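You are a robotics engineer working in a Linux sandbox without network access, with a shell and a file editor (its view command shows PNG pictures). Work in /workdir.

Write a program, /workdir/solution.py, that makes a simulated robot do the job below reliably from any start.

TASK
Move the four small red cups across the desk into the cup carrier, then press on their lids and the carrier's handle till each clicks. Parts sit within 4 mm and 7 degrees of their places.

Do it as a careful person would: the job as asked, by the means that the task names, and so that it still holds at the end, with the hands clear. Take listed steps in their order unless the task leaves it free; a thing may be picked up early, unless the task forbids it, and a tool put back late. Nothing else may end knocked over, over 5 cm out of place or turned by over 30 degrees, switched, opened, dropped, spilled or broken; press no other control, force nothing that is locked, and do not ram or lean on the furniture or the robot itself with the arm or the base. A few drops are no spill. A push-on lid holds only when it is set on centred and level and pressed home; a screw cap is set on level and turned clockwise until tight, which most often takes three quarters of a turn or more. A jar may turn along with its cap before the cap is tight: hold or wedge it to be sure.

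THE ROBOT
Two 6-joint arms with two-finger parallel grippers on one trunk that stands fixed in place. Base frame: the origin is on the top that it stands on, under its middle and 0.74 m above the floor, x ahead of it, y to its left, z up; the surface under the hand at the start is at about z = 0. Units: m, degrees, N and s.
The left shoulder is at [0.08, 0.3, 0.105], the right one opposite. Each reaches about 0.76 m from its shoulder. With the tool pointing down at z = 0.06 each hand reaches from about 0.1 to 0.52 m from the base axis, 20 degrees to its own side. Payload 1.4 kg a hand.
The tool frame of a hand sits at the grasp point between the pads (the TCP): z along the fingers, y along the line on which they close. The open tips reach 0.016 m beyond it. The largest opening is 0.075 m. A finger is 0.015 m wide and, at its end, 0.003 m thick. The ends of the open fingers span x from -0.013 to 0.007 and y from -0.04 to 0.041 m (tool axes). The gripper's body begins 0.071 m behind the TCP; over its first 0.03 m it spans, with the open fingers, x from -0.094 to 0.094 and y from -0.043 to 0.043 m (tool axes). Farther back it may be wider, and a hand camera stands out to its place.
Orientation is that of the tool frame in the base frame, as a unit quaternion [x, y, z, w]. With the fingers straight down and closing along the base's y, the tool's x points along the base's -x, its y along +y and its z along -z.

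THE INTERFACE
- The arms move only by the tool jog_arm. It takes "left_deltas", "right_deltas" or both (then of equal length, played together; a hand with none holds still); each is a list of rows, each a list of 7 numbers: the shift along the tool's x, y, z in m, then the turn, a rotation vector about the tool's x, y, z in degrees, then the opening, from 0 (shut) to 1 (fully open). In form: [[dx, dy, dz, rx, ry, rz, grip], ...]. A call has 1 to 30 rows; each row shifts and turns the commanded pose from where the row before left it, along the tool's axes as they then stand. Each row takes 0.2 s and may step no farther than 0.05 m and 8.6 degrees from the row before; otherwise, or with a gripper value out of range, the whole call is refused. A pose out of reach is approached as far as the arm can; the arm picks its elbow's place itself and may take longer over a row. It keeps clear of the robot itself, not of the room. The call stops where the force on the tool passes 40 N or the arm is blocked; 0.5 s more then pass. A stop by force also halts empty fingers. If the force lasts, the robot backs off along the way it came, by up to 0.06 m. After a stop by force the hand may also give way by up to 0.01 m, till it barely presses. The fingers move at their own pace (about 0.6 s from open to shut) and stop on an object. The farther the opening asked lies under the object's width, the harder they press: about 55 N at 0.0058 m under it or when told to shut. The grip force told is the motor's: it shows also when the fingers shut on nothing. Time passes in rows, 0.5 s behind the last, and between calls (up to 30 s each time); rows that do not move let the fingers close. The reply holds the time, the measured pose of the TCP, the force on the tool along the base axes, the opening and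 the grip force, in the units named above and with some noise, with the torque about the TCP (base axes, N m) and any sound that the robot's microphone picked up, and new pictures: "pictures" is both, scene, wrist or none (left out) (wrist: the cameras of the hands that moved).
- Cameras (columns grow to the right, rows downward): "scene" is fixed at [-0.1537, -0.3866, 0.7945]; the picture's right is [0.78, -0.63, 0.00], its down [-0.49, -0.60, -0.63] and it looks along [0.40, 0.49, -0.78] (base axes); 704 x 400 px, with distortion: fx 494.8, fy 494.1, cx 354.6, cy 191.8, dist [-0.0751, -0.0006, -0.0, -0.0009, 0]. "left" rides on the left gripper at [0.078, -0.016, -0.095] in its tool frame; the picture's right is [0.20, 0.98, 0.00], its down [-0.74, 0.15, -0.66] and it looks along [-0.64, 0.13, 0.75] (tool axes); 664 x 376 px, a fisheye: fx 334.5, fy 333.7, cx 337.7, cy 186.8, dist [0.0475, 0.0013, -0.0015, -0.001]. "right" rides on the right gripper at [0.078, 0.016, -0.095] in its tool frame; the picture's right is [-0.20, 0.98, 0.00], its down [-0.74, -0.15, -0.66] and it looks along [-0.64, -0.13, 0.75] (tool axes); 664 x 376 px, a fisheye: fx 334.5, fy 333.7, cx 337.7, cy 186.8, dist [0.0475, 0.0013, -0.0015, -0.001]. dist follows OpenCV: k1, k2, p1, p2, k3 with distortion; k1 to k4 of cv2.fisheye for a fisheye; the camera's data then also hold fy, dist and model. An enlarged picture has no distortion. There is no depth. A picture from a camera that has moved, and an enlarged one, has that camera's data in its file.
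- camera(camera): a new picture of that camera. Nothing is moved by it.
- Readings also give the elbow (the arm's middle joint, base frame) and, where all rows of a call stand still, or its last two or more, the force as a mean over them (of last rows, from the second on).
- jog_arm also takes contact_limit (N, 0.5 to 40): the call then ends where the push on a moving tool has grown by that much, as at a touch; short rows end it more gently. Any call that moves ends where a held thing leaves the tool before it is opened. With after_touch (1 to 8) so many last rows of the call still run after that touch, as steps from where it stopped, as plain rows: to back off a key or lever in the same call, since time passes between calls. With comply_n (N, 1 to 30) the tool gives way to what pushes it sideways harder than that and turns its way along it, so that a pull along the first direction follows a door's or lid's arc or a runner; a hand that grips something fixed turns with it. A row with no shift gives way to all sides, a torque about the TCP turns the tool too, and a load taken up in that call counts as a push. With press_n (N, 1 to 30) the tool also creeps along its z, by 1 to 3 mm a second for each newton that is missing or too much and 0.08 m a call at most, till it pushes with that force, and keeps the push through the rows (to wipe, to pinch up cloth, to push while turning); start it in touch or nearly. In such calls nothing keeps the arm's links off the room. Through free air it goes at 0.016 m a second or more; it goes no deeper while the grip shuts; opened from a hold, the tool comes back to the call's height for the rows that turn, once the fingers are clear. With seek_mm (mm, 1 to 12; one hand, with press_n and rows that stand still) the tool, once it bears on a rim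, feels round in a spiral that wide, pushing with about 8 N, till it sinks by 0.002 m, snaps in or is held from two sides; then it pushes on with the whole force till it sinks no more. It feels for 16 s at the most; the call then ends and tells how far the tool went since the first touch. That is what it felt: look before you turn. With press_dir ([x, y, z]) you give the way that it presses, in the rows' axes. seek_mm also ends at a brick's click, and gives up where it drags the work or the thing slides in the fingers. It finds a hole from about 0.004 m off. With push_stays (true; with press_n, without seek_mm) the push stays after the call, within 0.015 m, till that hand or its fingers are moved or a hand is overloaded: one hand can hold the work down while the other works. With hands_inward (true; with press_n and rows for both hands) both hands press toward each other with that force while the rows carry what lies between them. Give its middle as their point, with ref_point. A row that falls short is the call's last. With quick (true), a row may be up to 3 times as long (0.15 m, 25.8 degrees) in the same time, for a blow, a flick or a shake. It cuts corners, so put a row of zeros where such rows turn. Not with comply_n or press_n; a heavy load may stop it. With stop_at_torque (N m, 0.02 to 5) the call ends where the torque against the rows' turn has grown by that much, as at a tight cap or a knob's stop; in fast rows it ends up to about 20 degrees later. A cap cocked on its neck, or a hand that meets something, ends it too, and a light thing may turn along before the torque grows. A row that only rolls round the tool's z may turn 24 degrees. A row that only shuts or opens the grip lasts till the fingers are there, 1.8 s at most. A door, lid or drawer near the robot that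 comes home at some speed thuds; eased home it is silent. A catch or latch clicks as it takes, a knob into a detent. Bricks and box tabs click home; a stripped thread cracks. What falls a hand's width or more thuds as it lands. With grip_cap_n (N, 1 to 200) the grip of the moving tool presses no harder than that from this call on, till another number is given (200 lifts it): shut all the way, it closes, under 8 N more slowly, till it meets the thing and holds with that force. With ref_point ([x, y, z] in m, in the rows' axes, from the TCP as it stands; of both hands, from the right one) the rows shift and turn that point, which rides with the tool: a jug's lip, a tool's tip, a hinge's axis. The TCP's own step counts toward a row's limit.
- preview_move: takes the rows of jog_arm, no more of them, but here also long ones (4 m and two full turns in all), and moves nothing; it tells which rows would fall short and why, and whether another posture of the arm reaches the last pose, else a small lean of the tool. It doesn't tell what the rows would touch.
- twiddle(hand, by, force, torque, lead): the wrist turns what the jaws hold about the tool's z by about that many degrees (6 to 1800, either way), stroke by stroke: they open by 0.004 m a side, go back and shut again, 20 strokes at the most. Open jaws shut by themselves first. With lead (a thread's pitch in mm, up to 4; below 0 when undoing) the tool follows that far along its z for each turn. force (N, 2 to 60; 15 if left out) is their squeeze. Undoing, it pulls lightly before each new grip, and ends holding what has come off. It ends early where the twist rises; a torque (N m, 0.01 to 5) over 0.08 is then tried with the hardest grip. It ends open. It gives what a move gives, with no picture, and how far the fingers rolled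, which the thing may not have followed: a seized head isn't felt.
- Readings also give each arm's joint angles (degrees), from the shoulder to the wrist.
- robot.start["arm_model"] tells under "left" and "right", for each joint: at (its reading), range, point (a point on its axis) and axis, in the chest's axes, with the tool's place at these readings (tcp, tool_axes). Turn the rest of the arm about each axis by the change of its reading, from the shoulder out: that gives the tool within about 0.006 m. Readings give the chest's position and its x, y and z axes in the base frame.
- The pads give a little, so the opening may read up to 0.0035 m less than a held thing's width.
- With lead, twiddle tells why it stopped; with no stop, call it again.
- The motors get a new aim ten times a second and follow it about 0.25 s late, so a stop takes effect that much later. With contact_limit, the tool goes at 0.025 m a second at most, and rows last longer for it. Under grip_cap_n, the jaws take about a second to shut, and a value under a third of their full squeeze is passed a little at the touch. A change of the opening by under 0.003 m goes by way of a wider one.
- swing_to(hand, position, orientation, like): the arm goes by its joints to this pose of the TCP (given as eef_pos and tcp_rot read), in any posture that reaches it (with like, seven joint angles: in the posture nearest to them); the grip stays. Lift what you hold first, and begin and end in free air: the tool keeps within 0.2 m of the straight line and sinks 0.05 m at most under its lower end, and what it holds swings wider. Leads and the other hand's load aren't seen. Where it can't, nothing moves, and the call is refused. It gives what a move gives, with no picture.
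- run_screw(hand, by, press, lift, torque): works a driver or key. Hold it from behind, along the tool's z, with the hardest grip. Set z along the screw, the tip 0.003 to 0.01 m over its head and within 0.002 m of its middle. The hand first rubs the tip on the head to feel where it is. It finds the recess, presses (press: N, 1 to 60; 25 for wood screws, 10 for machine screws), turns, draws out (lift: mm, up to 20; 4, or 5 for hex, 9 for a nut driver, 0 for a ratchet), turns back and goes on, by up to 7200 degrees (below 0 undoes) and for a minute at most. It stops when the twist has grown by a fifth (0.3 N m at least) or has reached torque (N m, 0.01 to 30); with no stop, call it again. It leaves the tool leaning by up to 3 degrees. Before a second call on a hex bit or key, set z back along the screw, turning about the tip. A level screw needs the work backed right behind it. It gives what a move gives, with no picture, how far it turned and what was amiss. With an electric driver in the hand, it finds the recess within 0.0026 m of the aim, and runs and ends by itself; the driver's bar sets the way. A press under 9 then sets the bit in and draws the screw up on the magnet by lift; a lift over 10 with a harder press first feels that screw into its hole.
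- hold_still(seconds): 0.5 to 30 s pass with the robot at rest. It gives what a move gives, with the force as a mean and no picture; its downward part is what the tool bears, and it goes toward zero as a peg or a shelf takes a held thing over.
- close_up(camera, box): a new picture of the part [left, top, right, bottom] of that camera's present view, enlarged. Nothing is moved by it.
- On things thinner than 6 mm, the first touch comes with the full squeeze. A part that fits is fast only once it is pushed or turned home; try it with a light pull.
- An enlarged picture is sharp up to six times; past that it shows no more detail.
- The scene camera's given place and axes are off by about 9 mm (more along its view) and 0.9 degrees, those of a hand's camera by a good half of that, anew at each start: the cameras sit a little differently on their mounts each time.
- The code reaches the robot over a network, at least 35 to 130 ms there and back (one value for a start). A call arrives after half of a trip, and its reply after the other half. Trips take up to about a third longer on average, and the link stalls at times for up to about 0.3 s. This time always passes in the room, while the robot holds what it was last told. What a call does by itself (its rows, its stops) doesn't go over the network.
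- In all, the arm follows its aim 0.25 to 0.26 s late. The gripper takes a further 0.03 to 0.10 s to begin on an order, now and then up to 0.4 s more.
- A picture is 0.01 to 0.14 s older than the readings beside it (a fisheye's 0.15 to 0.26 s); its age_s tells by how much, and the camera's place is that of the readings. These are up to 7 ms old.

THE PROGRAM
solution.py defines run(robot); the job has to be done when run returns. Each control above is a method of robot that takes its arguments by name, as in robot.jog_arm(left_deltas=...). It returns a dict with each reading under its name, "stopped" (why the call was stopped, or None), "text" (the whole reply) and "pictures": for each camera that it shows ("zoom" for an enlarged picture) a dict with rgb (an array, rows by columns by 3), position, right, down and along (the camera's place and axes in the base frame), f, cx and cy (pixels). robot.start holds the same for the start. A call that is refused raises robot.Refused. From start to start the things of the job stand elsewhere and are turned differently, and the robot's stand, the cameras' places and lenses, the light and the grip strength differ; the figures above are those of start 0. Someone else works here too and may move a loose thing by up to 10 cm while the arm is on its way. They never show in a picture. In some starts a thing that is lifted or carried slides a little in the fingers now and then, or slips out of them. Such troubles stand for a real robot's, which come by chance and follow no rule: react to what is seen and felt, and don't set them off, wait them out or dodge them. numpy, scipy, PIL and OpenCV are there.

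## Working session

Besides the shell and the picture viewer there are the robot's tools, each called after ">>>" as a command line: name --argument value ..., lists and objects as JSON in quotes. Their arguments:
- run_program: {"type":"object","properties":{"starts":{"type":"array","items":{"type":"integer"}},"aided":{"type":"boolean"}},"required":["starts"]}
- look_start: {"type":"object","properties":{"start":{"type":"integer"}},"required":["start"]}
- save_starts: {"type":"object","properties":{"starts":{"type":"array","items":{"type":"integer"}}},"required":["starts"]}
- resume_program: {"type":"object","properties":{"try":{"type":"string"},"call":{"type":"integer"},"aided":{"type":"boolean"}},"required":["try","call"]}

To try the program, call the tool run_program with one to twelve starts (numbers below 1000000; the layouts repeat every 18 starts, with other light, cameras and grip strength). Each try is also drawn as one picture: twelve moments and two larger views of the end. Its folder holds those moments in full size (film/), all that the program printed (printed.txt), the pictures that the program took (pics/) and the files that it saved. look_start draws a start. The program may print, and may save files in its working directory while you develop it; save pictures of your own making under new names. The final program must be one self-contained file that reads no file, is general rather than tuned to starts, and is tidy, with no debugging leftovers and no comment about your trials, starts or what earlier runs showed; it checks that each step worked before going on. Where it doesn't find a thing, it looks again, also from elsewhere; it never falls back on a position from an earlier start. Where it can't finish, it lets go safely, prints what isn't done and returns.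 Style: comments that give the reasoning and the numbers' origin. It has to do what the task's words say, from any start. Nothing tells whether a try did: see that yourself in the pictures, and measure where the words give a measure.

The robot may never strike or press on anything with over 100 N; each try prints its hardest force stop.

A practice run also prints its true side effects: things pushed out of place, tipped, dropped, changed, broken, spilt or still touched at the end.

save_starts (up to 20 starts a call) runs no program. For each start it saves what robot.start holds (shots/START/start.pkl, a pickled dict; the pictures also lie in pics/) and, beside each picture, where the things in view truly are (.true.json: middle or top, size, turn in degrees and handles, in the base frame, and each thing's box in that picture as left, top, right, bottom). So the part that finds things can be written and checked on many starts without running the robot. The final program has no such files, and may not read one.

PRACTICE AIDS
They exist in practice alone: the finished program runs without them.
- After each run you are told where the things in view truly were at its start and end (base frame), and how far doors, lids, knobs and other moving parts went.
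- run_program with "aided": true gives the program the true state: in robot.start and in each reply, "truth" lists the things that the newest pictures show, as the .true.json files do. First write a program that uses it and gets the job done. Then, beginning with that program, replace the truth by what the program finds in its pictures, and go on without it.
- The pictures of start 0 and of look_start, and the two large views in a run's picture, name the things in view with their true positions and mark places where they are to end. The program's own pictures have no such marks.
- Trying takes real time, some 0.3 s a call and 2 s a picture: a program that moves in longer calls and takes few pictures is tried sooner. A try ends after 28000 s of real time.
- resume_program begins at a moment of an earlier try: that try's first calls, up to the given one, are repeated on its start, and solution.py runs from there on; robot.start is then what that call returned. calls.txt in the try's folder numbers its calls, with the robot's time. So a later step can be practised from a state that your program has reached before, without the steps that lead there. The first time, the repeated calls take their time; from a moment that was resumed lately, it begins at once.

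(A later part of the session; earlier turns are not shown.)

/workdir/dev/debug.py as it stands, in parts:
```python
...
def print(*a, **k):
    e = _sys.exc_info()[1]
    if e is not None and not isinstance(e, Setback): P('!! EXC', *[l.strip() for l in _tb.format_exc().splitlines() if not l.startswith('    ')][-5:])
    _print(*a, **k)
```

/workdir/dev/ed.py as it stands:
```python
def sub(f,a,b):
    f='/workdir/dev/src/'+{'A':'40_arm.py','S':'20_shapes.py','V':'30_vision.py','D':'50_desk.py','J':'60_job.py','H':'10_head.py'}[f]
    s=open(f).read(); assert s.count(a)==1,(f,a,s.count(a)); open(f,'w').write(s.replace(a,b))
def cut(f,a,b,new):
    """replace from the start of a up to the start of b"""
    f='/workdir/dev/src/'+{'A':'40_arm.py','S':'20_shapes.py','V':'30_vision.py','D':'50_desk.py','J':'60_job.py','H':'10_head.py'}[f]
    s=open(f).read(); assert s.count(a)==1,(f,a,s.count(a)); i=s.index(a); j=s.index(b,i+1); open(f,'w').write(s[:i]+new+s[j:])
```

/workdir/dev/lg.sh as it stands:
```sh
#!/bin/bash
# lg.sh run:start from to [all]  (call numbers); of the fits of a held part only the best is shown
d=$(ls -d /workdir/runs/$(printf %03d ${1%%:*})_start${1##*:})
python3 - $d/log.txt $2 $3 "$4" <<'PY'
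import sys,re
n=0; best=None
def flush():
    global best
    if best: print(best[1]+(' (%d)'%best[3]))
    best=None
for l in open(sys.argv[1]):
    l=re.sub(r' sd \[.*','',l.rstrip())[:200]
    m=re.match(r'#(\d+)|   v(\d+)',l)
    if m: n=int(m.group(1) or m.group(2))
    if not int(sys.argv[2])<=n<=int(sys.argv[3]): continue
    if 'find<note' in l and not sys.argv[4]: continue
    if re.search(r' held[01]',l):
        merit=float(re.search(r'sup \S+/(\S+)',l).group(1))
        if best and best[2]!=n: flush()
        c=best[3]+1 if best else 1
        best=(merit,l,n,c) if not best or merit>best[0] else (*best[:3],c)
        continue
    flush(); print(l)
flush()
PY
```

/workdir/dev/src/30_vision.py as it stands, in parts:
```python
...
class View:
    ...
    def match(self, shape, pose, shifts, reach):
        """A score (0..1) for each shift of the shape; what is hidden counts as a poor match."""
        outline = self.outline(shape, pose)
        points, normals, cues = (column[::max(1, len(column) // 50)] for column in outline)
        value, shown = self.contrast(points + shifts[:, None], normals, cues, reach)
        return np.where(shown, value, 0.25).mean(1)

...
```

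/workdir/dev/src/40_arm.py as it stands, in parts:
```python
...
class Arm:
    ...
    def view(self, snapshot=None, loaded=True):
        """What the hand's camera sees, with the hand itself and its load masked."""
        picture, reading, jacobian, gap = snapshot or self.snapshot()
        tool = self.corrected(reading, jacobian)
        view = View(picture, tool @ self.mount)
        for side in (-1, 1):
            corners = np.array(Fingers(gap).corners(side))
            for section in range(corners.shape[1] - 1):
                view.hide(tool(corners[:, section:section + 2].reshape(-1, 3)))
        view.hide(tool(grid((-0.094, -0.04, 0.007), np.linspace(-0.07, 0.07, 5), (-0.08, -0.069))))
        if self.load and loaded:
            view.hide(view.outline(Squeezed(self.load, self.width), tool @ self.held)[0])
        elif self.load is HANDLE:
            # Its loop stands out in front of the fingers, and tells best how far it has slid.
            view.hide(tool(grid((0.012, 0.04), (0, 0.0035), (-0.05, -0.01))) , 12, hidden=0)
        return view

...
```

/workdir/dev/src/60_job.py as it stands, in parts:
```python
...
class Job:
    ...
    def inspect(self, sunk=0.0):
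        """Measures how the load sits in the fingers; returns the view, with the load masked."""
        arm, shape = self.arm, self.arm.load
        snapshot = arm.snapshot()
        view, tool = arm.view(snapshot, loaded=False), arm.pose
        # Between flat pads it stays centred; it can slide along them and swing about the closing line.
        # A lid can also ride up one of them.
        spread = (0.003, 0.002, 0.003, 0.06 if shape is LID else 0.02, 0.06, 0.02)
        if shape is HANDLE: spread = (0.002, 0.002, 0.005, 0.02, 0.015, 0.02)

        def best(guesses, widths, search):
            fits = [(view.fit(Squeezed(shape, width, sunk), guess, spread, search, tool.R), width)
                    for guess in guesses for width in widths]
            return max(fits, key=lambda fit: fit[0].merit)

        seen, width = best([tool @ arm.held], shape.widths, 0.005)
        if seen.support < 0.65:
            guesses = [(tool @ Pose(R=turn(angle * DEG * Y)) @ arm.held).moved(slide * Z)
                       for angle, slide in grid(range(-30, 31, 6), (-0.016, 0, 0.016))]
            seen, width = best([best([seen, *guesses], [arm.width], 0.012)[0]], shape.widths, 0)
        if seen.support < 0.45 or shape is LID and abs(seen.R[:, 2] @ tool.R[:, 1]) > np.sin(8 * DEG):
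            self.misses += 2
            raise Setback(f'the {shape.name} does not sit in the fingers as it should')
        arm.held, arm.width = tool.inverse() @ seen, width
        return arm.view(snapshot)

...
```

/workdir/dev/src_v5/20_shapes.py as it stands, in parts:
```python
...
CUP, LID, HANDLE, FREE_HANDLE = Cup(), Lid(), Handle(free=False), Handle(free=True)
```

View /workdir/dev/a.png

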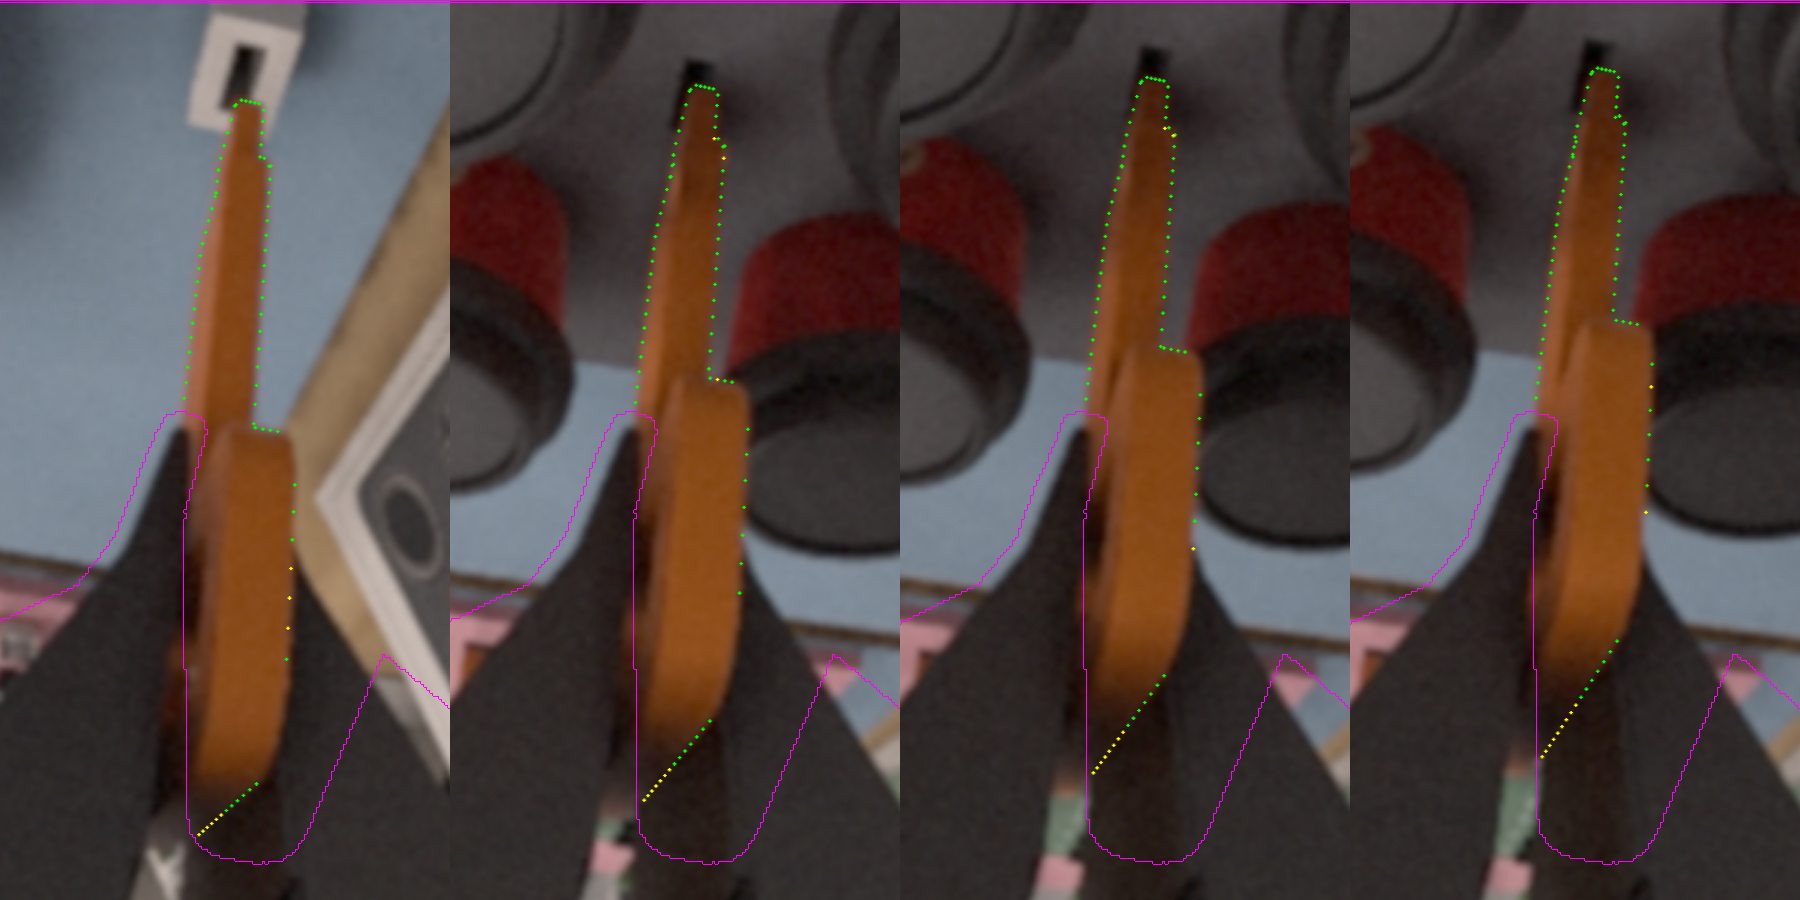

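```bash
cd /workdir/dev; (python3 t23.py 23; python3 t23.py 22; python3 t23.py 21) 2>&1 | grep -v '^23:47' | cut -c1-260
```

```text
23:36 266 held [16.7 -0.5 79.8] rot [-0.2 -0.3 -0.6] new-old [-0.   0.1  0.3] sup 0.86 0.70 0.1s  | enter F[4.8,-4.3,4.9] [ 2.2  1.2 16.8] -> [ 2.3  1.2 17.1] | snap F[2.2,-2.9,9.5] [-0.3 -0.3 -1.5] -> [-0.2 -0.3 -1.2]
23:37 277 held [30.4 -0.1 70.6] rot [-0.  -3.1  0.3] new-old [-0.1  0.4  0.7] sup 0.91 0.62 0.1s  | enter F[6.2,-1.2,2.0] [-0.4  0.8 13.2] -> [ 0.   0.9 13.9] | snap F[4.4,-1.6,10.7] [-0.4  1.2  0.3] -> [0.  1.3 1. ]
23:43 295 held [13.5 -0.1 80.6] rot [ 0.3 -4.9 -0.2] new-old [ 0.2 -1.  -2. ] sup 0.90 0.67 0.1s  | enter F[4.0,-3.9,2.6] [ 0.1 -0.1 14. ] -> [-0.9 -0.3 12. ] | snap F[2.4,-0.4,12.3] [1.2 0.  1.1] -> [ 0.2 -0.2 -0.9]
23:44 297 held [20.4  0.1 77.2] rot [ 0.4 -0.1  0.4] new-old [-0.   0.2  0.3] sup 0.87 0.60 0.1s  | enter F[3.0,-5.2,2.8] [ 1.3  1.3 13.6] -> [ 1.5  1.3 13.9] | snap F[1.7,-2.0,7.4] [ 1.9  1.2 -0.5] -> [ 2.1  1.2 -0.2]
23:45 256 held [15.  -0.6 74.1] rot [-0.2 -0.7  0. ] new-old [-0.3  2.3  3.6] sup 0.99 0.66 0.1s  | enter F[5.7,-2.8,3.7] [ 0.4  1.9 14.7] -> [ 2.7  2.2 18.3]
23:45 270 held [14.9 -0.6 74.4] rot [-0.2 -0.6  0. ] new-old [-0.3  1.9  3.1] sup 1.00 0.70 0.1s  | enter F[5.3,-3.7,2.7] [ 1.8  2.1 15.4] -> [ 3.7  2.4 18.5] | snap F[3.2,-2.3,8.4] [-1.7  0.4 -2.7] -> [0.2 0.7 0.4]
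23:46 313 held [14.7 -0.5 77.1] rot [ 0.4 -0.3 -0.3] new-old [-0.1  0.5  0.8] sup 0.94 0.67 0.1s  | enter F[3.9,-5.0,3.9] [-0.1  0.7 15.7] -> [ 0.4  0.8 16.5] | snap F[-0.4,-4.1,6.2] [-1.5  2.  -2.1] -> [-1.   2.1 -1.3]
23:48 257 held [32.   0.1 73.1] rot [-0.3 -2.7 -0.4] new-old [-0.2  0.9  1.4] sup 0.95 0.64 0.1s  | enter F[3.8,-3.2,2.0] [-1.5 -1.5 15. ] -> [-0.6 -1.3 16.4] | snap F[2.3,-0.6,8.6] [-1.7 -0.9 -1.9] -> [-0.8 -0.7 -0.5]
23:49 304 held [19.7  0.3 79.6] rot [-0.1  0.1  0.5] new-old [ 0.1 -0.7 -1.2] sup 0.84 0.64 0.1s  | enter F[4.5,-5.1,4.6] [-2.5 -0.7 19.2] -> [-3.2 -0.8 18. ]
23:49 318 held [19.4  0.4 80.5] rot [-0.   0.2  0.3] new-old [ 0.1 -1.1 -1.8] sup 0.84 0.63 0.1s  | enter F[4.3,-5.6,3.8] [ 0.9  1.  17.3] -> [-0.2  0.9 15.5] | snap F[2.7,-1.2,9.6] [0.9 1.9 0.9] -> [-0.2  1.8 -0.9]
23:51 237 held [24.2 -0.1 72.9] rot [ 0.  -0.4 -0.3] new-old [-0.2  1.2  1.8] sup 0.95 0.69 0.1s  | enter F[0.8,-1.1,2.5] [-0.  -0.5 10.8] -> [ 1.2 -0.2 12.6] | snap F[5.7,-1.4,9.6] [-0.3 -0.6 -2.3] -> [ 0.9 -0.3 -0.5]
23:52 281 held [17.9 -0.5 75.9] rot [ 0.2  0.  -0. ] new-old [-0.   0.3  0.4] sup 0.96 0.79 0.1s  | enter F[2.9,-2.0,7.3] [ 2.   2.5 17.2] -> [ 2.3  2.5 17.6] | snap F[3.7,0.4,12.5] [ 0.5 -1.4 -1. ] -> [ 0.8 -1.4 -0.6]
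23:53 288 held [18.8 -0.4 76.3] rot [ 0.5 -0.1 -0.6] new-old [-0.2  1.1  1.7] sup 0.89 0.61 0.1s  | enter F[5.1,-5.3,4.6] [ 0.5  0.  13.5] -> [ 1.5  0.2 15.2] | snap F[3.1,-0.8,8.2] [ 0.2  0.7 -3.2] -> [ 1.2  0.9 -1.5]
22:21 292 held [17.4 -0.5 77.6] rot [ 0.3 -0.1  0.3] new-old [-0.1  1.1  1.6] sup 0.84 0.60 0.1s  | enter F[5.2,-2.9,5.9] [ 1.8  1.8 15.5] -> [ 2.9  1.9 17.1]
22:21 315 held [45.9  0.2 41.6] rot [-0.5 36.1  0.8] new-old [ 0.3 -3.7 -1. ] sup 0.65 0.41 2.0s  | enter F[-0.7,0.0,4.3] [-1.5 -2.7 17.4] -> [-5.2 -3.  16.4]
22:21 334 held [46.2  0.6 41.3] rot [-0.6 36.2  1.4] new-old [ 0.4 -4.7 -1. ] sup 0.63 0.45 2.0s  | enter F[0.6,0.1,2.9] [ -4.1 -10.   22.7] -> [ -8.8 -10.4  21.7]
22:21 353 held [51.6 -0.9 27.1] rot [-0.6 47.8 -0.9] new-old [-0.9  8.8  2. ] sup 0.68 0.47 0.1s  | enter F[1.0,2.3,3.6] [-1.  -0.6 12.9] -> [ 7.8  0.2 14.8] | snap F[-0.7,5.0,7.3] [-1.7 -0.7 -1.1] -> [7.1 0.1 0.8]
22:22 264 held [21.  -0.6 77. ] rot [-0.2  0.2  0.3] new-old [ 0.1 -0.3 -0.7] sup 0.89 0.67 0.1s  | enter F[1.1,-1.5,5.5] [ 0.9  3.1 16.3] -> [ 0.6  3.  15.6] | snap F[0.4,-1.9,6.6] [2.4 1.7 0. ] -> [ 2.1  1.6 -0.7]
22:24 266 held [17.1 -0.  75. ] rot [ 0.2 -0.3 -0.1] new-old [ 0. -0. -0.] sup 0.87 0.63 0.1s  | enter F[1.2,-1.9,3.5] [-0.6  0.1 17.2] -> [-0.6  0.1 17.2]
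22:24 280 held [17.1  0.  74.9] rot [ 0.1 -0.3 -0.2] new-old [-0.  -0.1 -0.1] sup 0.92 0.64 0.1s  | enter F[4.8,-4.6,4.1] [ 0.6  2.1 16.9] -> [ 0.5  2.1 16.8] | snap F[3.0,-2.5,11.0] [1.1 1.3 0.3] -> [1.  1.3 0.2]
22:32 278 held [16.8 -0.1 77.7] rot [ 0.5 -0.1 -0.1] new-old [-0.   0.4  0.6] sup 0.87 0.63 0.1s  | enter F[0.7,-2.3,4.2] [ 1.5 -1.7 14.5] -> [ 1.9 -1.7 15.1] | snap F[2.3,-0.2,7.8] [ 0.  -1.4 -1.9] -> [ 0.4 -1.4 -1.3]
22:38 289 held [18.9 -0.6 76.9] rot [-0.5 -0.3 -0.2] new-old [-0.3  1.5  2.4] sup 0.91 0.63 0.1s  | enter F[-0.6,-0.9,2.1] [ 0.8  0.4 14.6] -> [ 2.4  0.7 17. ] | snap F[0.3,-2.5,7.3] [-0.8  0.2 -3.1] -> [ 0.8  0.5 -0.7]
21:19 333 held [29.8 -0.7 73.1] rot [ 0.2 -0.  -0.3] new-old [-0.  -0.1 -0. ] sup 0.95 0.63 0.1s  | enter F[3.2,-3.8,3.1] [-1.6  1.9 14.5] -> [-1.7  1.9 14.5] | snap F[2.9,-1.8,10.4] [-2.3  1.7 -0.1] -> [-2.4  1.7 -0.1]
21:26 267 held [17.7 -0.3 76. ] rot [ 0.2 -0.2 -0.2] new-old [-0.   0.6  0.9] sup 0.90 0.64 0.1s  | enter F[3.3,-5.8,2.6] [ 0.5  0.1 13.6] -> [ 1.   0.2 14.5] | snap F[2.2,-4.3,7.3] [ 0.4 -0.7 -1. ] -> [ 0.9 -0.6 -0.1]
21:29 293 held [27.1 -0.8 73.8] rot [ 0.5 -0.3 -0.7] new-old [-0.3  1.4  1.7] sup 0.84 0.57 0.1s  | enter F[5.0,-5.4,2.8] [ 0.2 -1.1 13.3] -> [ 1.6 -0.8 15. ] | snap F[2.4,0.9,16.4] [-5.2 -2.7 -5.3] -> [-3.8 -2.4 -3.6]
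21:30 294 held [27.3  0.2 75.5] rot [ 0.1 -2.8  0.5] new-old [ 0.2 -1.4 -2.5] sup 0.90 0.64 0.1s  | enter F[4.4,-5.5,2.5] [ 0.3 -1.8 15.2] -> [-1.1 -2.  12.7] | snap F[3.6,-1.5,9.6] [ 0.7 -0.7  1.3] -> [-0.7 -0.9 -1.2]
```

```bash
cd /workdir/dev; python3 - <<'EOF'
from ed import *
sub('J','''        if shape is HANDLE: spread = (0.002, 0.002, 0.005, 0.02, 0.015, 0.02)
''','')
sub('A','(-0.05, -0.01))) , 12','(-0.05, -0.01))), 12')
EOF
python3 t23.py 22:21 | cut -c1-250; for r in 23:45 23:49 22:24; do python3 t23.py $r | cut -c1-250; done;  ./lg.sh 23:45 250 278 | cut -c1-200; ./lg.sh 23:49 298 310 | cut -c1-200
```

```text
22:21 285 held [17.2 -0.2 77.7] rot [ 0.  -0.2 -0. ] new-old [-0.3  0.8  2.2] sup 0.82 0.46 0.1s 
22:21 287 held [17.2 -0.4 77.8] rot [ 0.1 -0.2 -0.1] new-old [-0.4  1.   1.6] sup 0.81 0.44 0.1s 
22:21 290 held [17.2 -0.5 77.6] rot [ 0.2 -0.3  0.1] new-old [-0.3  1.1  1.6] sup 0.88 0.55 0.1s 
22:21 292 held [17.4 -0.5 77.7] rot [ 0.3 -0.   0.3] new-old [-0.1  1.   1.5] sup 0.87 0.61 0.1s  | enter F[5.2,-2.9,5.9] [ 1.8  1.8 15.5] -> [ 2.8  1.9 17. ]
22:21 306 held [46.3 -0.2 39.6] rot [-0.4 35.3  0.4] new-old [-2.5 38.8 30.3] sup 0.78 0.39 1.9s 
22:21 309 held [46.3  0.  39.6] rot [-0.6 36.2  0.5] new-old [-0.3  3.6  1.5] sup 0.72 0.43 0.1s 
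22:21 311 held [44.9  0.6 44.5] rot [-1.3 30.7  1. ] new-old [ 0.1 -1.  -0.6] sup 0.53 0.38 1.9s 
22:21 315 held [49.2 -0.8 32.3] rot [-0.2 43.5 -0.6] new-old [-0.7  5.7  1.6] sup 0.75 0.45 2.0s  | enter F[-0.7,0.0,4.3] [-1.5 -2.7 17.4] -> [ 4.2 -2.1 19. ]
22:21 323 held [49.7 -0.4 32.6] rot [-0.2 45.  -0.1] new-old [-0.6  5.5  1.5] sup 0.73 0.47 0.1s 
22:21 326 held [49.4 -0.3 33.1] rot [-0.3 43.7 -0.1] new-old [-0.5  4.8  1.3] sup 0.76 0.50 0.1s 
22:21 332 held [49.6 -0.4 32.5] rot [-0.4 43.5 -0. ] new-old [-0.5  4.6  1.3] sup 0.73 0.44 0.1s 
22:21 334 held [49.4 -0.4 32.6] rot [-0.4 42.7 -0.1] new-old [-0.5  4.3  1.3] sup 0.68 0.43 0.1s  | enter F[0.6,0.1,2.9] [ -4.1 -10.   22.7] -> [ 0.2 -9.4 24. ]
22:21 341 held [50.2 -0.4 32.6] rot [-0.6 42.5 -0.1] new-old [-0.4  4.   1.2] sup 0.73 0.54 0.1s 
22:21 344 held [49.2 -0.3 33. ] rot [-0.4 43.2  0.1] new-old [-0.3  3.1  0.9] sup 0.74 0.51 0.1s 
22:21 347 held [49.4 -0.4 32.6] rot [-0.2 43.1  0.1] new-old [-0.3  3.2  0.9] sup 0.68 0.40 0.1s 
22:21 351 held [49.6 -0.3 32.5] rot [-0.5 43.6 -0. ] new-old [-0.4  3.4  0.9] sup 0.65 0.39 0.1s 
22:21 353 held [49.7 -0.4 32.1] rot [-0.3 43.4 -0.1] new-old [-0.4  3.5  0.9] sup 0.67 0.42 0.1s  | enter F[1.0,2.3,3.6] [-1.  -0.6 12.9] -> [ 2.6 -0.2 13.8] | snap F[-0.7,5.0,7.3] [-1.7 -0.7 -1.1] -> [ 1.9 -0.3 -0.2]
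23:45 249 held [14.7 -0.6 75.2] rot [ 0.1 -0.1 -0.3] new-old [-0.5  2.1  3.3] sup 0.82 0.53 0.1s 
23:45 251 held [14.8 -0.6 74.8] rot [-0.  -0.3 -0.1] new-old [-0.4  2.2  3.3] sup 0.90 0.56 0.1s 
23:45 254 held [14.7 -0.6 74.5] rot [-0.1 -0.7 -0. ] new-old [-0.3  2.2  3.2] sup 0.93 0.61 0.1s 
23:45 256 held [15.  -0.6 74.1] rot [-0.2 -0.7  0.1] new-old [-0.3  2.4  3.6] sup 0.96 0.64 0.1s  | enter F[5.7,-2.8,3.7] [ 0.4  1.9 14.7] -> [ 2.8  2.2 18.3]
23:45 266 held [14.8 -0.5 74.6] rot [-0.2 -0.4 -0.2] new-old [-0.3  2.1  3.1] sup 0.91 0.53 0.1s 
23:45 268 held [14.9 -0.6 74.3] rot [-0.2 -0.7 -0.1] new-old [-0.3  2.1  3.2] sup 0.91 0.63 0.1s 
23:45 270 held [14.9 -0.6 74.4] rot [-0.2 -0.6 -0. ] new-old [-0.3  1.9  3.1] sup 1.00 0.70 0.1s  | enter F[5.3,-3.7,2.7] [ 1.8  2.1 15.4] -> [ 3.7  2.4 18.5] | snap F[3.2,-2.3,8.4] [-1.7  0.4 -2.7] -> [0.2 0.7 0.4]
23:49 292 held [19.3  0.1 79.8] rot [ 0.   0.  -0.1] new-old [ 0.1 -0.6 -1. ] sup 0.86 0.57 0.1s 
23:49 294 held [19.6  0.2 79.9] rot [ 0.   0.2 -0. ] new-old [ 0.1 -0.8 -1.2] sup 0.90 0.57 0.1s 
23:49 297 held [19.3  0.1 80.1] rot [ 0.1 -0.   0. ] new-old [ 0.2 -0.9 -1.5] sup 0.83 0.58 0.1s 
23:49 299 held [19.6  0.2 79.9] rot [0.  0.1 0.4] new-old [ 0.1 -0.9 -1.5] sup 0.86 0.63 0.1s 
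23:49 302 held [19.7  0.3 80. ] rot [-0.   0.2  0.4] new-old [ 0.1 -0.9 -1.5] sup 0.86 0.67 0.1s 
23:49 304 held [19.7  0.3 79.7] rot [-0.1  0.1  0.5] new-old [ 0.1 -0.7 -1.2] sup 0.86 0.66 0.1s  | enter F[4.5,-5.1,4.6] [-2.5 -0.7 19.2] -> [-3.2 -0.8 18. ]
23:49 314 held [19.6  0.6 80.1] rot [-0.2  0.4  0.3] new-old [ 0.1 -1.  -1.6] sup 0.88 0.57 0.1s 
23:49 316 held [19.3  0.4 80.2] rot [-0.1 -0.   0.2] new-old [ 0.1 -1.  -1.6] sup 0.84 0.62 0.1s 
23:49 318 held [19.4  0.4 80.7] rot [-0.   0.2  0.3] new-old [ 0.1 -1.2 -2. ] sup 0.84 0.63 0.1s  | enter F[4.3,-5.6,3.8] [ 0.9  1.  17.3] -> [-0.3  0.8 15.3] | snap F[2.7,-1.2,9.6] [0.9 1.9 0.9] -> [-0.3  1.7 -1.1]
22:24 253 held [16.9 -0.2 75.1] rot [ 0.5 -0.2 -0.4] new-old [-0.1  0.2  0.4] sup 0.97 0.74 0.1s 
22:24 255 held [17.  -0.2 75.4] rot [ 0.5 -0.  -0.6] new-old [-0.   0.1  0.2] sup 0.97 0.75 0.1s 
22:24 258 held [17.  -0.1 75.2] rot [ 0.3 -0.3 -0.3] new-old [0.  0.2 0.2] sup 0.89 0.66 0.1s 
22:24 262 held [17.  -0.1 75. ] rot [ 0.3 -0.3 -0.2] new-old [-0.   0.2  0.2] sup 0.93 0.71 0.1s 
22:24 264 held [17.2 -0.1 75. ] rot [ 0.3 -0.3 -0.1] new-old [-0.   0.1  0.2] sup 0.87 0.64 0.1s 
22:24 266 held [17.1 -0.  75. ] rot [ 0.2 -0.3 -0.1] new-old [ 0. -0. -0.] sup 0.90 0.66 0.1s  | enter F[1.2,-1.9,3.5] [-0.6  0.1 17.2] -> [-0.6  0.1 17.2]
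22:24 275 held [17.1  0.2 75.2] rot [ 0.1 -0.1 -0.3] new-old [ 0.  -0.2 -0.2] sup 0.89 0.61 0.1s 
22:24 278 held [17.1  0.  75.1] rot [ 0.2 -0.3 -0.3] new-old [ 0.  -0.1 -0.2] sup 0.94 0.66 0.1s 
22:24 280 held [17.1  0.  74.9] rot [ 0.1 -0.3 -0.2] new-old [-0.  -0.1 -0.1] sup 0.92 0.64 0.1s  | enter F[4.8,-4.6,4.1] [ 0.6  2.1 16.9] -> [ 0.5  2.1 16.8] | snap F[3.0,-2.5,11.0] [1.1 1.3 0.3] -> [1.  1.3 0.2]
#250 431.9 l move<go n12 [327.1,96.8,199.2] F [6.7,-2.7,3.9] gap 6.1 54N  err [-0.3,-3.5,-1.2] rot [0.4,0.3,0.0]
   v251 inspect<align held1.000 [327.8,91.4,123.0] d [-0.0,0.1,0.4] tilt [-0.6,0.9] yaw 89.6 sup 0.92/0.56 seen 0.42 (1)
   v251 track<align carrier [326.7,93.2,11.6] d [-0.7,-1.0,-0.4] tilt [0.2,0.3] yaw 89.9 sup 0.79/0.53 seen 0.57
#252 435.0 l move<settle n8 [324.9,99.4,154.3] F [6.8,-3.1,3.2] gap 6.1 54N  err [-1.6,1.9,-0.5] rot [0.2,0.3,0.3] off [2.2,1.9,47.5]
#253 436.4 l nudge<settle n4 [326.0,98.7,154.4] F [6.0,-2.7,3.5] gap 6.1 54N  e 2.1 2.1 went [0.1,0.0,-0.0,-0.3,0.2,-0.1]
   v254 inspect<align held1.000 [327.2,94.4,78.5] d [-0.2,-0.0,0.4] tilt [-0.3,0.4] yaw 90.1 sup 0.98/0.62 seen 0.43 (1)
   v254 track<align carrier [326.7,93.3,11.8] d [0.0,0.1,0.3] tilt [0.0,0.4] yaw 89.9 sup 0.78/0.49 seen 0.68
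#255 438.6 l move<settle n5 [326.0,97.7,132.6] F [6.5,-3.2,2.1] gap 6.1 54N  err [-0.3,0.3,-0.1] rot [0.1,-0.1,0.1] off [0.5,0.2,25.8]
   v256 inspect<align held1.000 [328.2,93.8,56.6] d [-0.0,0.2,-0.0] tilt [0.1,0.0] yaw 90.0 sup 0.98/0.65 seen 0.43 (1)
   v256 track<align carrier [327.4,92.9,11.9] d [0.7,-0.4,0.0] tilt [-0.1,0.3] yaw 89.8 sup 0.80/0.52 seen 0.68
#257 441.1 l move<enter n6 [324.8,97.2,121.5] F [5.7,-2.8,3.7] gap 6.1 54N  err [-2.1,-0.2,2.8] rot [0.5,-0.1,-0.3] off [0.4,1.9,14.7]
#258 442.6 l move<enter n4 [325.9,98.6,120.7] F [0.8,-1.5,6.8] gap 6.1 53N  err [-1.9,-0.1,5.1] rot [0.5,-0.2,-0.6] off [0.6,1.8,14.1]
#259 444.0 l move<enter n4 [325.9,98.7,120.4] F [-0.4,-0.6,8.0] gap 6.1 54N  err [-1.8,0.0,7.7] rot [0.3,-0.3,-0.2] off [0.4,1.5,13.6]
#260 445.7 l move<enter n5 [326.0,98.7,120.3] F [1.9,-2.3,12.1] gap 6.1 54N  err [-1.5,0.4,11.6] rot [0.2,-0.4,-0.2] off [0.6,1.0,13.5]
!! the handle did not go home put<work
#261 447.1 l recover<persist n4 [326.5,96.5,108.8] F [-0.5,0.4,2.9] gap 6.1 53N
#262 449.2 l move<recover n7 [326.8,95.3,155.3] F [-5.4,4.2,-5.0] gap 6.1 54N  err [0.5,-0.8,0.7] rot [-0.2,-0.1,-0.2] off [-2.9,0.9,48.8]
#263 454.0 l move<go n20 [264.3,136.0,227.2] F [4.4,-3.3,4.6] gap 6.1 53N  err [-0.8,-2.2,0.4] rot [0.0,0.3,-0.4]
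   v264 track<review carrier [329.0,93.7,9.8] d [1.6,0.8,-2.1] tilt [-0.1,0.2] yaw 90.1 sup 0.80/0.47 seen 0.78
#265 458.8 l move<go n18 [328.7,98.6,196.4] F [-0.1,-1.7,2.7] gap 6.1 54N  err [-0.7,-0.2,-0.9] rot [0.5,0.1,-0.1]
   v266 inspect<align held1.000 [329.3,93.8,120.7] d [0.2,-0.0,-0.0] tilt [-0.5,0.1] yaw 90.1 sup 0.90/0.50 seen 0.43 (1)
   v266 track<align carrier [326.9,93.9,11.6] d [-2.1,0.3,1.8] tilt [0.3,0.3] yaw 90.0 sup 0.77/0.52 seen 0.59
#267 461.4 l move<settle n7 [326.0,97.0,154.9] F [6.8,-2.1,2.0] gap 6.1 54N  err [-0.7,0.4,0.4] rot [-0.1,0.1,0.3] off [0.2,0.8,48.4]
   v268 inspect<align held1.000 [327.3,94.0,78.9] d [-0.2,0.1,0.3] tilt [0.4,0.5] yaw 90.3 sup 0.98/0.68 seen 0.43 (1)
   v268 track<align carrier [327.3,93.1,11.7] d [0.4,-0.9,0.1] tilt [0.0,0.3] yaw 89.8 sup 0.79/0.50 seen 0.68
#269 463.7 l move<settle n5 [326.2,96.5,133.5] F [5.7,-3.1,2.9] gap 6.1 53N  err [-0.9,-0.4,1.2] rot [0.4,-0.0,-0.2] off [0.1,0.9,27.1]
   v270 inspect<align held1.000 [327.8,93.3,57.5] d [0.1,0.2,0.0] tilt [0.7,0.2] yaw 89.7 sup 0.98/0.70 seen 0.42 (1)
   v270 track<align carrier [327.0,92.3,11.7] d [-0.3,-0.8,-0.1] tilt [-0.2,0.4] yaw 89.9 sup 0.79/0.52 seen 0.68
#271 466.0 l move<enter n6 [325.2,99.0,121.6] F [5.3,-3.7,2.7] gap 6.1 54N  err [-2.3,1.0,3.4] rot [0.6,-0.2,-0.1] off [1.8,2.1,15.4]
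#272 467.4 l move<enter n4 [325.0,99.0,120.8] F [2.7,-3.5,8.8] gap 6.1 54N  err [-2.6,1.0,5.6] rot [0.3,-0.1,-0.1] off [1.5,2.5,14.6]
#273 468.9 l move<enter n4 [326.2,97.1,113.3] F [-0.3,-0.9,2.6] gap 6.1 53N  err [-1.4,-0.9,1.4] rot [-0.2,-0.4,-0.4] off [-1.2,0.9,7.5]
#274 470.3 l move<press n4 [326.4,97.0,107.8] F [-0.7,-1.0,3.0] gap 6.1 54N  err [-1.1,-1.0,1.9] rot [-0.3,-0.3,-0.5] off [-1.4,0.8,2.0]
#275 471.6 l move<press n3 [326.4,96.7,103.1] F [3.2,-2.3,8.4] gap 6.1 54N  heard: snap err [-0.9,-1.2,5.2] rot [-0.4,-0.4,-0.4] off [-1.7,0.4,-2.7]
#276 472.6 l move<press n2 [326.4,96.6,103.2] F [0.0,0.0,2.8] gap 6.1 54N  err [-0.0,0.0,-0.1] rot [0.0,0.0,0.0] off [-1.7,0.4,-2.8]
#277 474.0 l fingers<let_go n3 [326.3,96.6,103.2] F [1.0,-0.2,3.0] gap 19.0 0N
#278 476.5 l move<let_go n9 [326.3,97.2,186.0] F [-5.4,3.2,-3.9] gap 19.0 0N  err [-0.4,0.5,0.5] rot [-0.4,-0.5,0.0]
#298 451.1 l move<settle n5 [281.6,48.3,132.2] F [3.3,-6.6,3.1] gap 6.2 52N  err [-0.8,0.4,-2.2] rot [0.2,0.2,0.1] off [0.6,1.1,23.8]
   v299 inspect<align held1.000 [274.8,46.0,55.5] d [0.1,0.3,0.1] tilt [0.3,0.1] yaw 89.3 sup 0.98/0.73 seen 0.52 (1)
   v299 track<align carrier [275.5,43.9,12.4] d [0.3,-1.0,-0.1] tilt [-0.4,0.1] yaw 89.4 sup 0.75/0.40 seen 0.67
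#300 453.0 l nudge<settle n4 [281.7,48.0,132.2] F [3.7,-4.7,1.7] gap 6.2 51N  e 2.4 2.5 went [0.1,-0.1,0.2,-0.2,0.1,0.0]
#301 454.4 l nudge<settle n4 [282.5,46.4,132.3] F [3.0,-4.8,2.5] gap 6.2 52N  e 2.3 2.3 went [0.0,0.0,-0.1,-0.3,-0.1,-0.0]
   v302 inspect<align held1.000 [276.6,44.7,55.4] d [0.1,0.0,-0.1] tilt [-0.1,-0.1] yaw 89.5 sup 0.98/0.76 seen 0.52 (1)
   v302 track<align carrier [275.5,45.5,12.2] d [0.0,1.5,-0.3] tilt [-0.2,0.2] yaw 89.6 sup 0.75/0.41 seen 0.66
#303 456.2 l nudge<settle n4 [281.6,47.0,129.7] F [1.7,-4.2,0.2] gap 6.2 51N  e 1.7 1.7 went [0.1,-0.2,0.8,-0.6,-0.0,0.1]
   v304 inspect<align held1.000 [276.4,45.0,52.8] d [0.1,-0.1,0.0] tilt [-0.2,-0.0] yaw 89.3 sup 0.98/0.76 seen 0.52 (1)
   v304 track<align carrier [276.0,45.2,12.1] d [0.4,-0.3,-0.0] tilt [-0.3,0.2] yaw 89.6 sup 0.72/0.40 seen 0.66
#305 458.4 l move<enter n5 [281.9,46.0,127.0] F [4.5,-5.1,4.6] gap 6.2 51N  err [-0.3,-1.5,7.2] rot [-0.7,-0.7,0.0] off [-2.5,-0.7,19.2]
#306 459.9 l move<enter n5 [282.6,46.1,126.2] F [-0.3,-1.0,7.3] gap 6.2 52N  err [-1.0,-2.5,9.7] rot [-1.1,-0.4,-0.0] off [-4.1,0.4,18.8]
#307 461.5 l move<enter n5 [283.1,46.4,126.0] F [0.4,-1.0,10.4] gap 6.2 51N  err [-0.7,-2.5,12.2] rot [-1.2,-0.6,-0.0] off [-4.3,-0.2,18.2]
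#308 463.3 l move<enter n6 [283.2,46.7,125.8] F [-0.4,-3.0,12.9] gap 6.2 52N  err [-0.5,-2.0,16.1] rot [-1.5,-0.9,-0.1] off [-4.2,-0.7,18.1]
!! the handle did not go home put<work
#309 464.7 l recover<persist n4 [283.3,46.6,125.7] F [0.2,-2.7,11.1] gap 6.2 52N
#310 466.3 l move<recover n5 [283.4,48.4,157.7] F [-4.3,4.7,-5.3] gap 6.2 51N  err [-0.1,1.5,2.1] rot [-0.1,-0.2,-0.1]
```

```bash
cd /workdir/dev; grep -h ' fric ' ../runs/02[123]_*/log.txt | grep '^left' | sed 's/.*fric//' | tr '\n' ' '; python3 - <<'EOF'
import glob,re,numpy as np,collections
D=collections.defaultdict(list)
for f in glob.glob('/workdir/runs/02[123]_*/log.txt'):
    if 'start47' in f or '022_start21' in f: continue
    for l in open(f):
        m=re.match(r'#\d+ \S+ [lr] (\S+) n\d+ \S+ F \[(\S+),(\S+),(\S+)\]',l)
        if m: D[m.group(1)].append(float(m.group(4)))
print()
for k,v in D.items(): print(k,len(v),np.percentile(v,[0,1,50,90,99,100]).round(1))
EOF
./lg.sh 23:43 60 76 | cut -c1-250
```

```text
 [1.0,1.0,1.0,0.8,1.0,1.0]  [0.9,0.9,0.7,0.9,0.9,1.0]  [0.9,1.0,0.8,0.9,1.1,1.0]  [0.9,0.8,0.6,0.9,1.0,1.1]  [0.8,1.0,0.8,0.9,1.1,1.0]  [0.7,0.9,0.7,0.7,1.0,1.1]  [0.7,1.0,0.4,0.5,0.9,1.0]  [0.9,0.8,0.8,1.1,0.9,1.0]  [0.9,1.1,0.8,0.8,0.9,1.0]  [1.1,0.8,0.7,0.6,1.2,1.0]  [1.0,1.0,0.8,0.9,1.0,1.0]  [1.0,1.0,0.8,0.8,1.0,0.9]  [1.0,1.0,0.9,1.0,1.1,1.0]  [1.0,0.7,0.5,0.4,1.2,0.9]  [1.0,1.0,0.9,1.1,1.1,1.0]  [0.6,1.0,1.0,0.9,1.1,1.0]  [0.9,0.9,0.8,0.9,0.8,1.2]  [1.1,1.0,0.7,0.7,1.2,1.1]  [1.1,1.0,1.0,1.1,0.9,1.0]  [1.0,1.1,0.7,0.7,0.9,1.0]  [1.8,2.5,2.5,2.5,2.5,1.5]  [0.9,0.9,0.7,0.9,0.8,1.0]  [0.9,1.1,0.8,1.2,1.2,1.0]  [0.8,1.0,1.0,1.1,1.1,1.1]  [1.1,1.2,0.5,0.6,1.4,1.0]  [1.0,0.9,0.4,0.8,1.1,1.0] 
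move<survey 48 [-5.3 -5.1 -3.3 -1.5 -0.7 -0.3]
move<go 1039 [-7.9 -7.1  1.6  3.7  4.7  5.6]
wake<use 132 [-5.2 -5.1 -3.8  3.6  4.2  5.1]
move<settle 679 [-6.3 -3.1  2.7  3.6  4.2  5.8]
fingers<take 412 [-0.9 -0.5  3.2  7.2  9.8 10.4]
move<take 293 [-5.9 -5.3 -3.6  7.1  9.8 10.3]
nudge<settle 533 [-7.6 -3.5  2.1  3.2  4.1  4.9]
move<lower 175 [1.  1.3 2.8 3.8 6.2 6.7]
fingers<let_go 369 [-6.1 -5.4  1.2  3.2  3.7  4.1]
move<let_go 226 [-6.7 -6.2 -4.1 -3.2  0.7  2.9]
move<press 319 [ 0.   1.5  4.8 10.  12.9 19.3]
move<enter 90 [-2.8  0.5  3.   8.4 12.9 12.9]
recover<persist 28 [-4.5 -4.4  3.2  6.5 10.1 11.1]
move<recover 14 [-5.3 -5.3 -4.2 -3.7 -3.6 -3.6]
move<put_back 4 [2.  2.  2.8 3.3 3.5 3.5]
#60 116.6 l move<go n14 [367.8,164.9,135.0] F [6.4,-1.6,2.1] gap 33.8 0N stopped in row 13 (left hand): the held thing left the tool; the commanded pose is now the measured one stopped in row 13 (left
!! the left hand did not get where it was sent move<go
#61 118.0 l recover<persist n4 [367.5,166.1,135.5] F [5.1,-2.1,1.8] gap 15.5 0N
#62 119.4 l move<recover n4 [364.8,167.1,152.6] F [-4.9,1.3,-4.8] gap 0.0 39N
!! the cup slipped out of the fingers move<recover
#63 120.7 l recover<persist n4 [364.6,167.1,152.7] F [-3.3,2.1,-3.9] gap 0.0 38N
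#64 122.5 l fingers<let_go n3 [364.5,166.9,152.6] F [0.5,-0.4,0.3] gap 13.0 0N
#65 123.9 l move<let_go n4 [362.5,168.7,198.2] F [-7.2,2.2,-6.2] gap 13.0 0N  err [-2.5,1.2,20.0] rot [0.0,-0.0,-0.0]
#66 125.9 l fingers<let_go n3 [362.2,168.4,198.1] F [-0.9,0.4,-0.6] gap 74.7 0N
#68 130.4 l move<go n7 [282.8,129.1,208.1] F [5.2,-3.1,3.8] gap 74.7 0N  err [0.9,0.0,-0.3] rot [-0.3,0.3,0.1]
   v69 track<review carrier [327.2,94.1,9.8] d [-0.3,0.4,-0.0] tilt [-0.6,-0.1] yaw 90.0 sup 0.95/0.67 seen 0.88
   v69 sits<review cup [369.6,52.0,14.8] d [-0.6,1.0,1.0] tilt [-0.4,-0.2] yaw 90.0 sup 0.63/0.48 seen 1.00
   v69 sits<review cup [283.4,51.5,12.8] d [-0.7,0.6,-0.8] tilt [-1.5,-1.5] yaw 90.0 sup 0.06/0.05 seen 1.00
   v69 sits<review cup [371.4,137.9,14.1] d [1.2,0.7,1.2] tilt [-2.4,1.6] yaw 90.0 sup 0.08/0.04 seen 1.00
   v69 sits<review cup [284.7,137.0,13.3] d [0.7,-0.2,0.6] tilt [-0.6,0.9] yaw 90.0 sup 0.05/0.05 seen 0.50
   v69 sits<review lid [375.1,52.3,86.8] d [5.0,0.5,3.0] tilt [2.6,1.5] yaw 90.0 sup 0.26/0.20 seen 1.00
   v69 sits<review lid [283.8,50.6,84.0] d [-0.1,-1.1,0.4] tilt [-0.5,-0.4] yaw 90.0 sup 0.06/0.03 seen 1.00
   v69 sits<review lid [369.5,139.5,82.1] d [-0.6,1.5,-0.8] tilt [0.5,-0.3] yaw 90.0 sup 0.12/0.08 seen 1.00
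   v69 sits<review lid [285.3,136.3,83.9] d [1.4,-1.6,1.3] tilt [-1.0,-0.4] yaw 90.0 sup 0.03/0.03 seen 0.79
   v69 sits<review handle [326.8,95.1,28.0] d [-0.4,0.8,-0.7] tilt [-1.8,-1.1] yaw 89.9 sup 0.03/0.02 seen 1.00
#70 139.4 l move<go n13 [332.0,257.0,146.6] F [5.3,-1.0,2.7] gap 74.7 0N  err [-0.5,1.5,2.2] rot [0.4,0.2,0.5]
#72 144.1 l move<go n5 [353.5,252.5,128.0] F [5.3,-1.5,2.0] gap 74.7 0N  err [0.1,0.3,0.1] rot [-0.1,-0.0,-0.5]
   v73 follow<take cup [358.4,250.9,9.2] d [0.6,-0.1,-0.4] tilt [0.1,-0.3] yaw -0.0 sup 0.93/0.77 seen 0.97
#74 145.9 l move<settle n5 [355.4,252.7,109.1] F [0.3,0.8,3.4] gap 74.7 0N  err [1.4,0.4,1.9] rot [0.1,-0.3,0.1]
   v75 follow<take cup [357.4,251.1,9.4] d [-1.0,0.2,0.2] tilt [0.1,-0.1] yaw -0.0 sup 0.95/0.78 seen 1.00
#76 147.8 l move<settle n6 [353.1,252.1,74.3] F [1.1,0.5,3.0] gap 74.7 0N  err [0.1,0.4,-0.8] rot [0.1,0.2,0.2]
```

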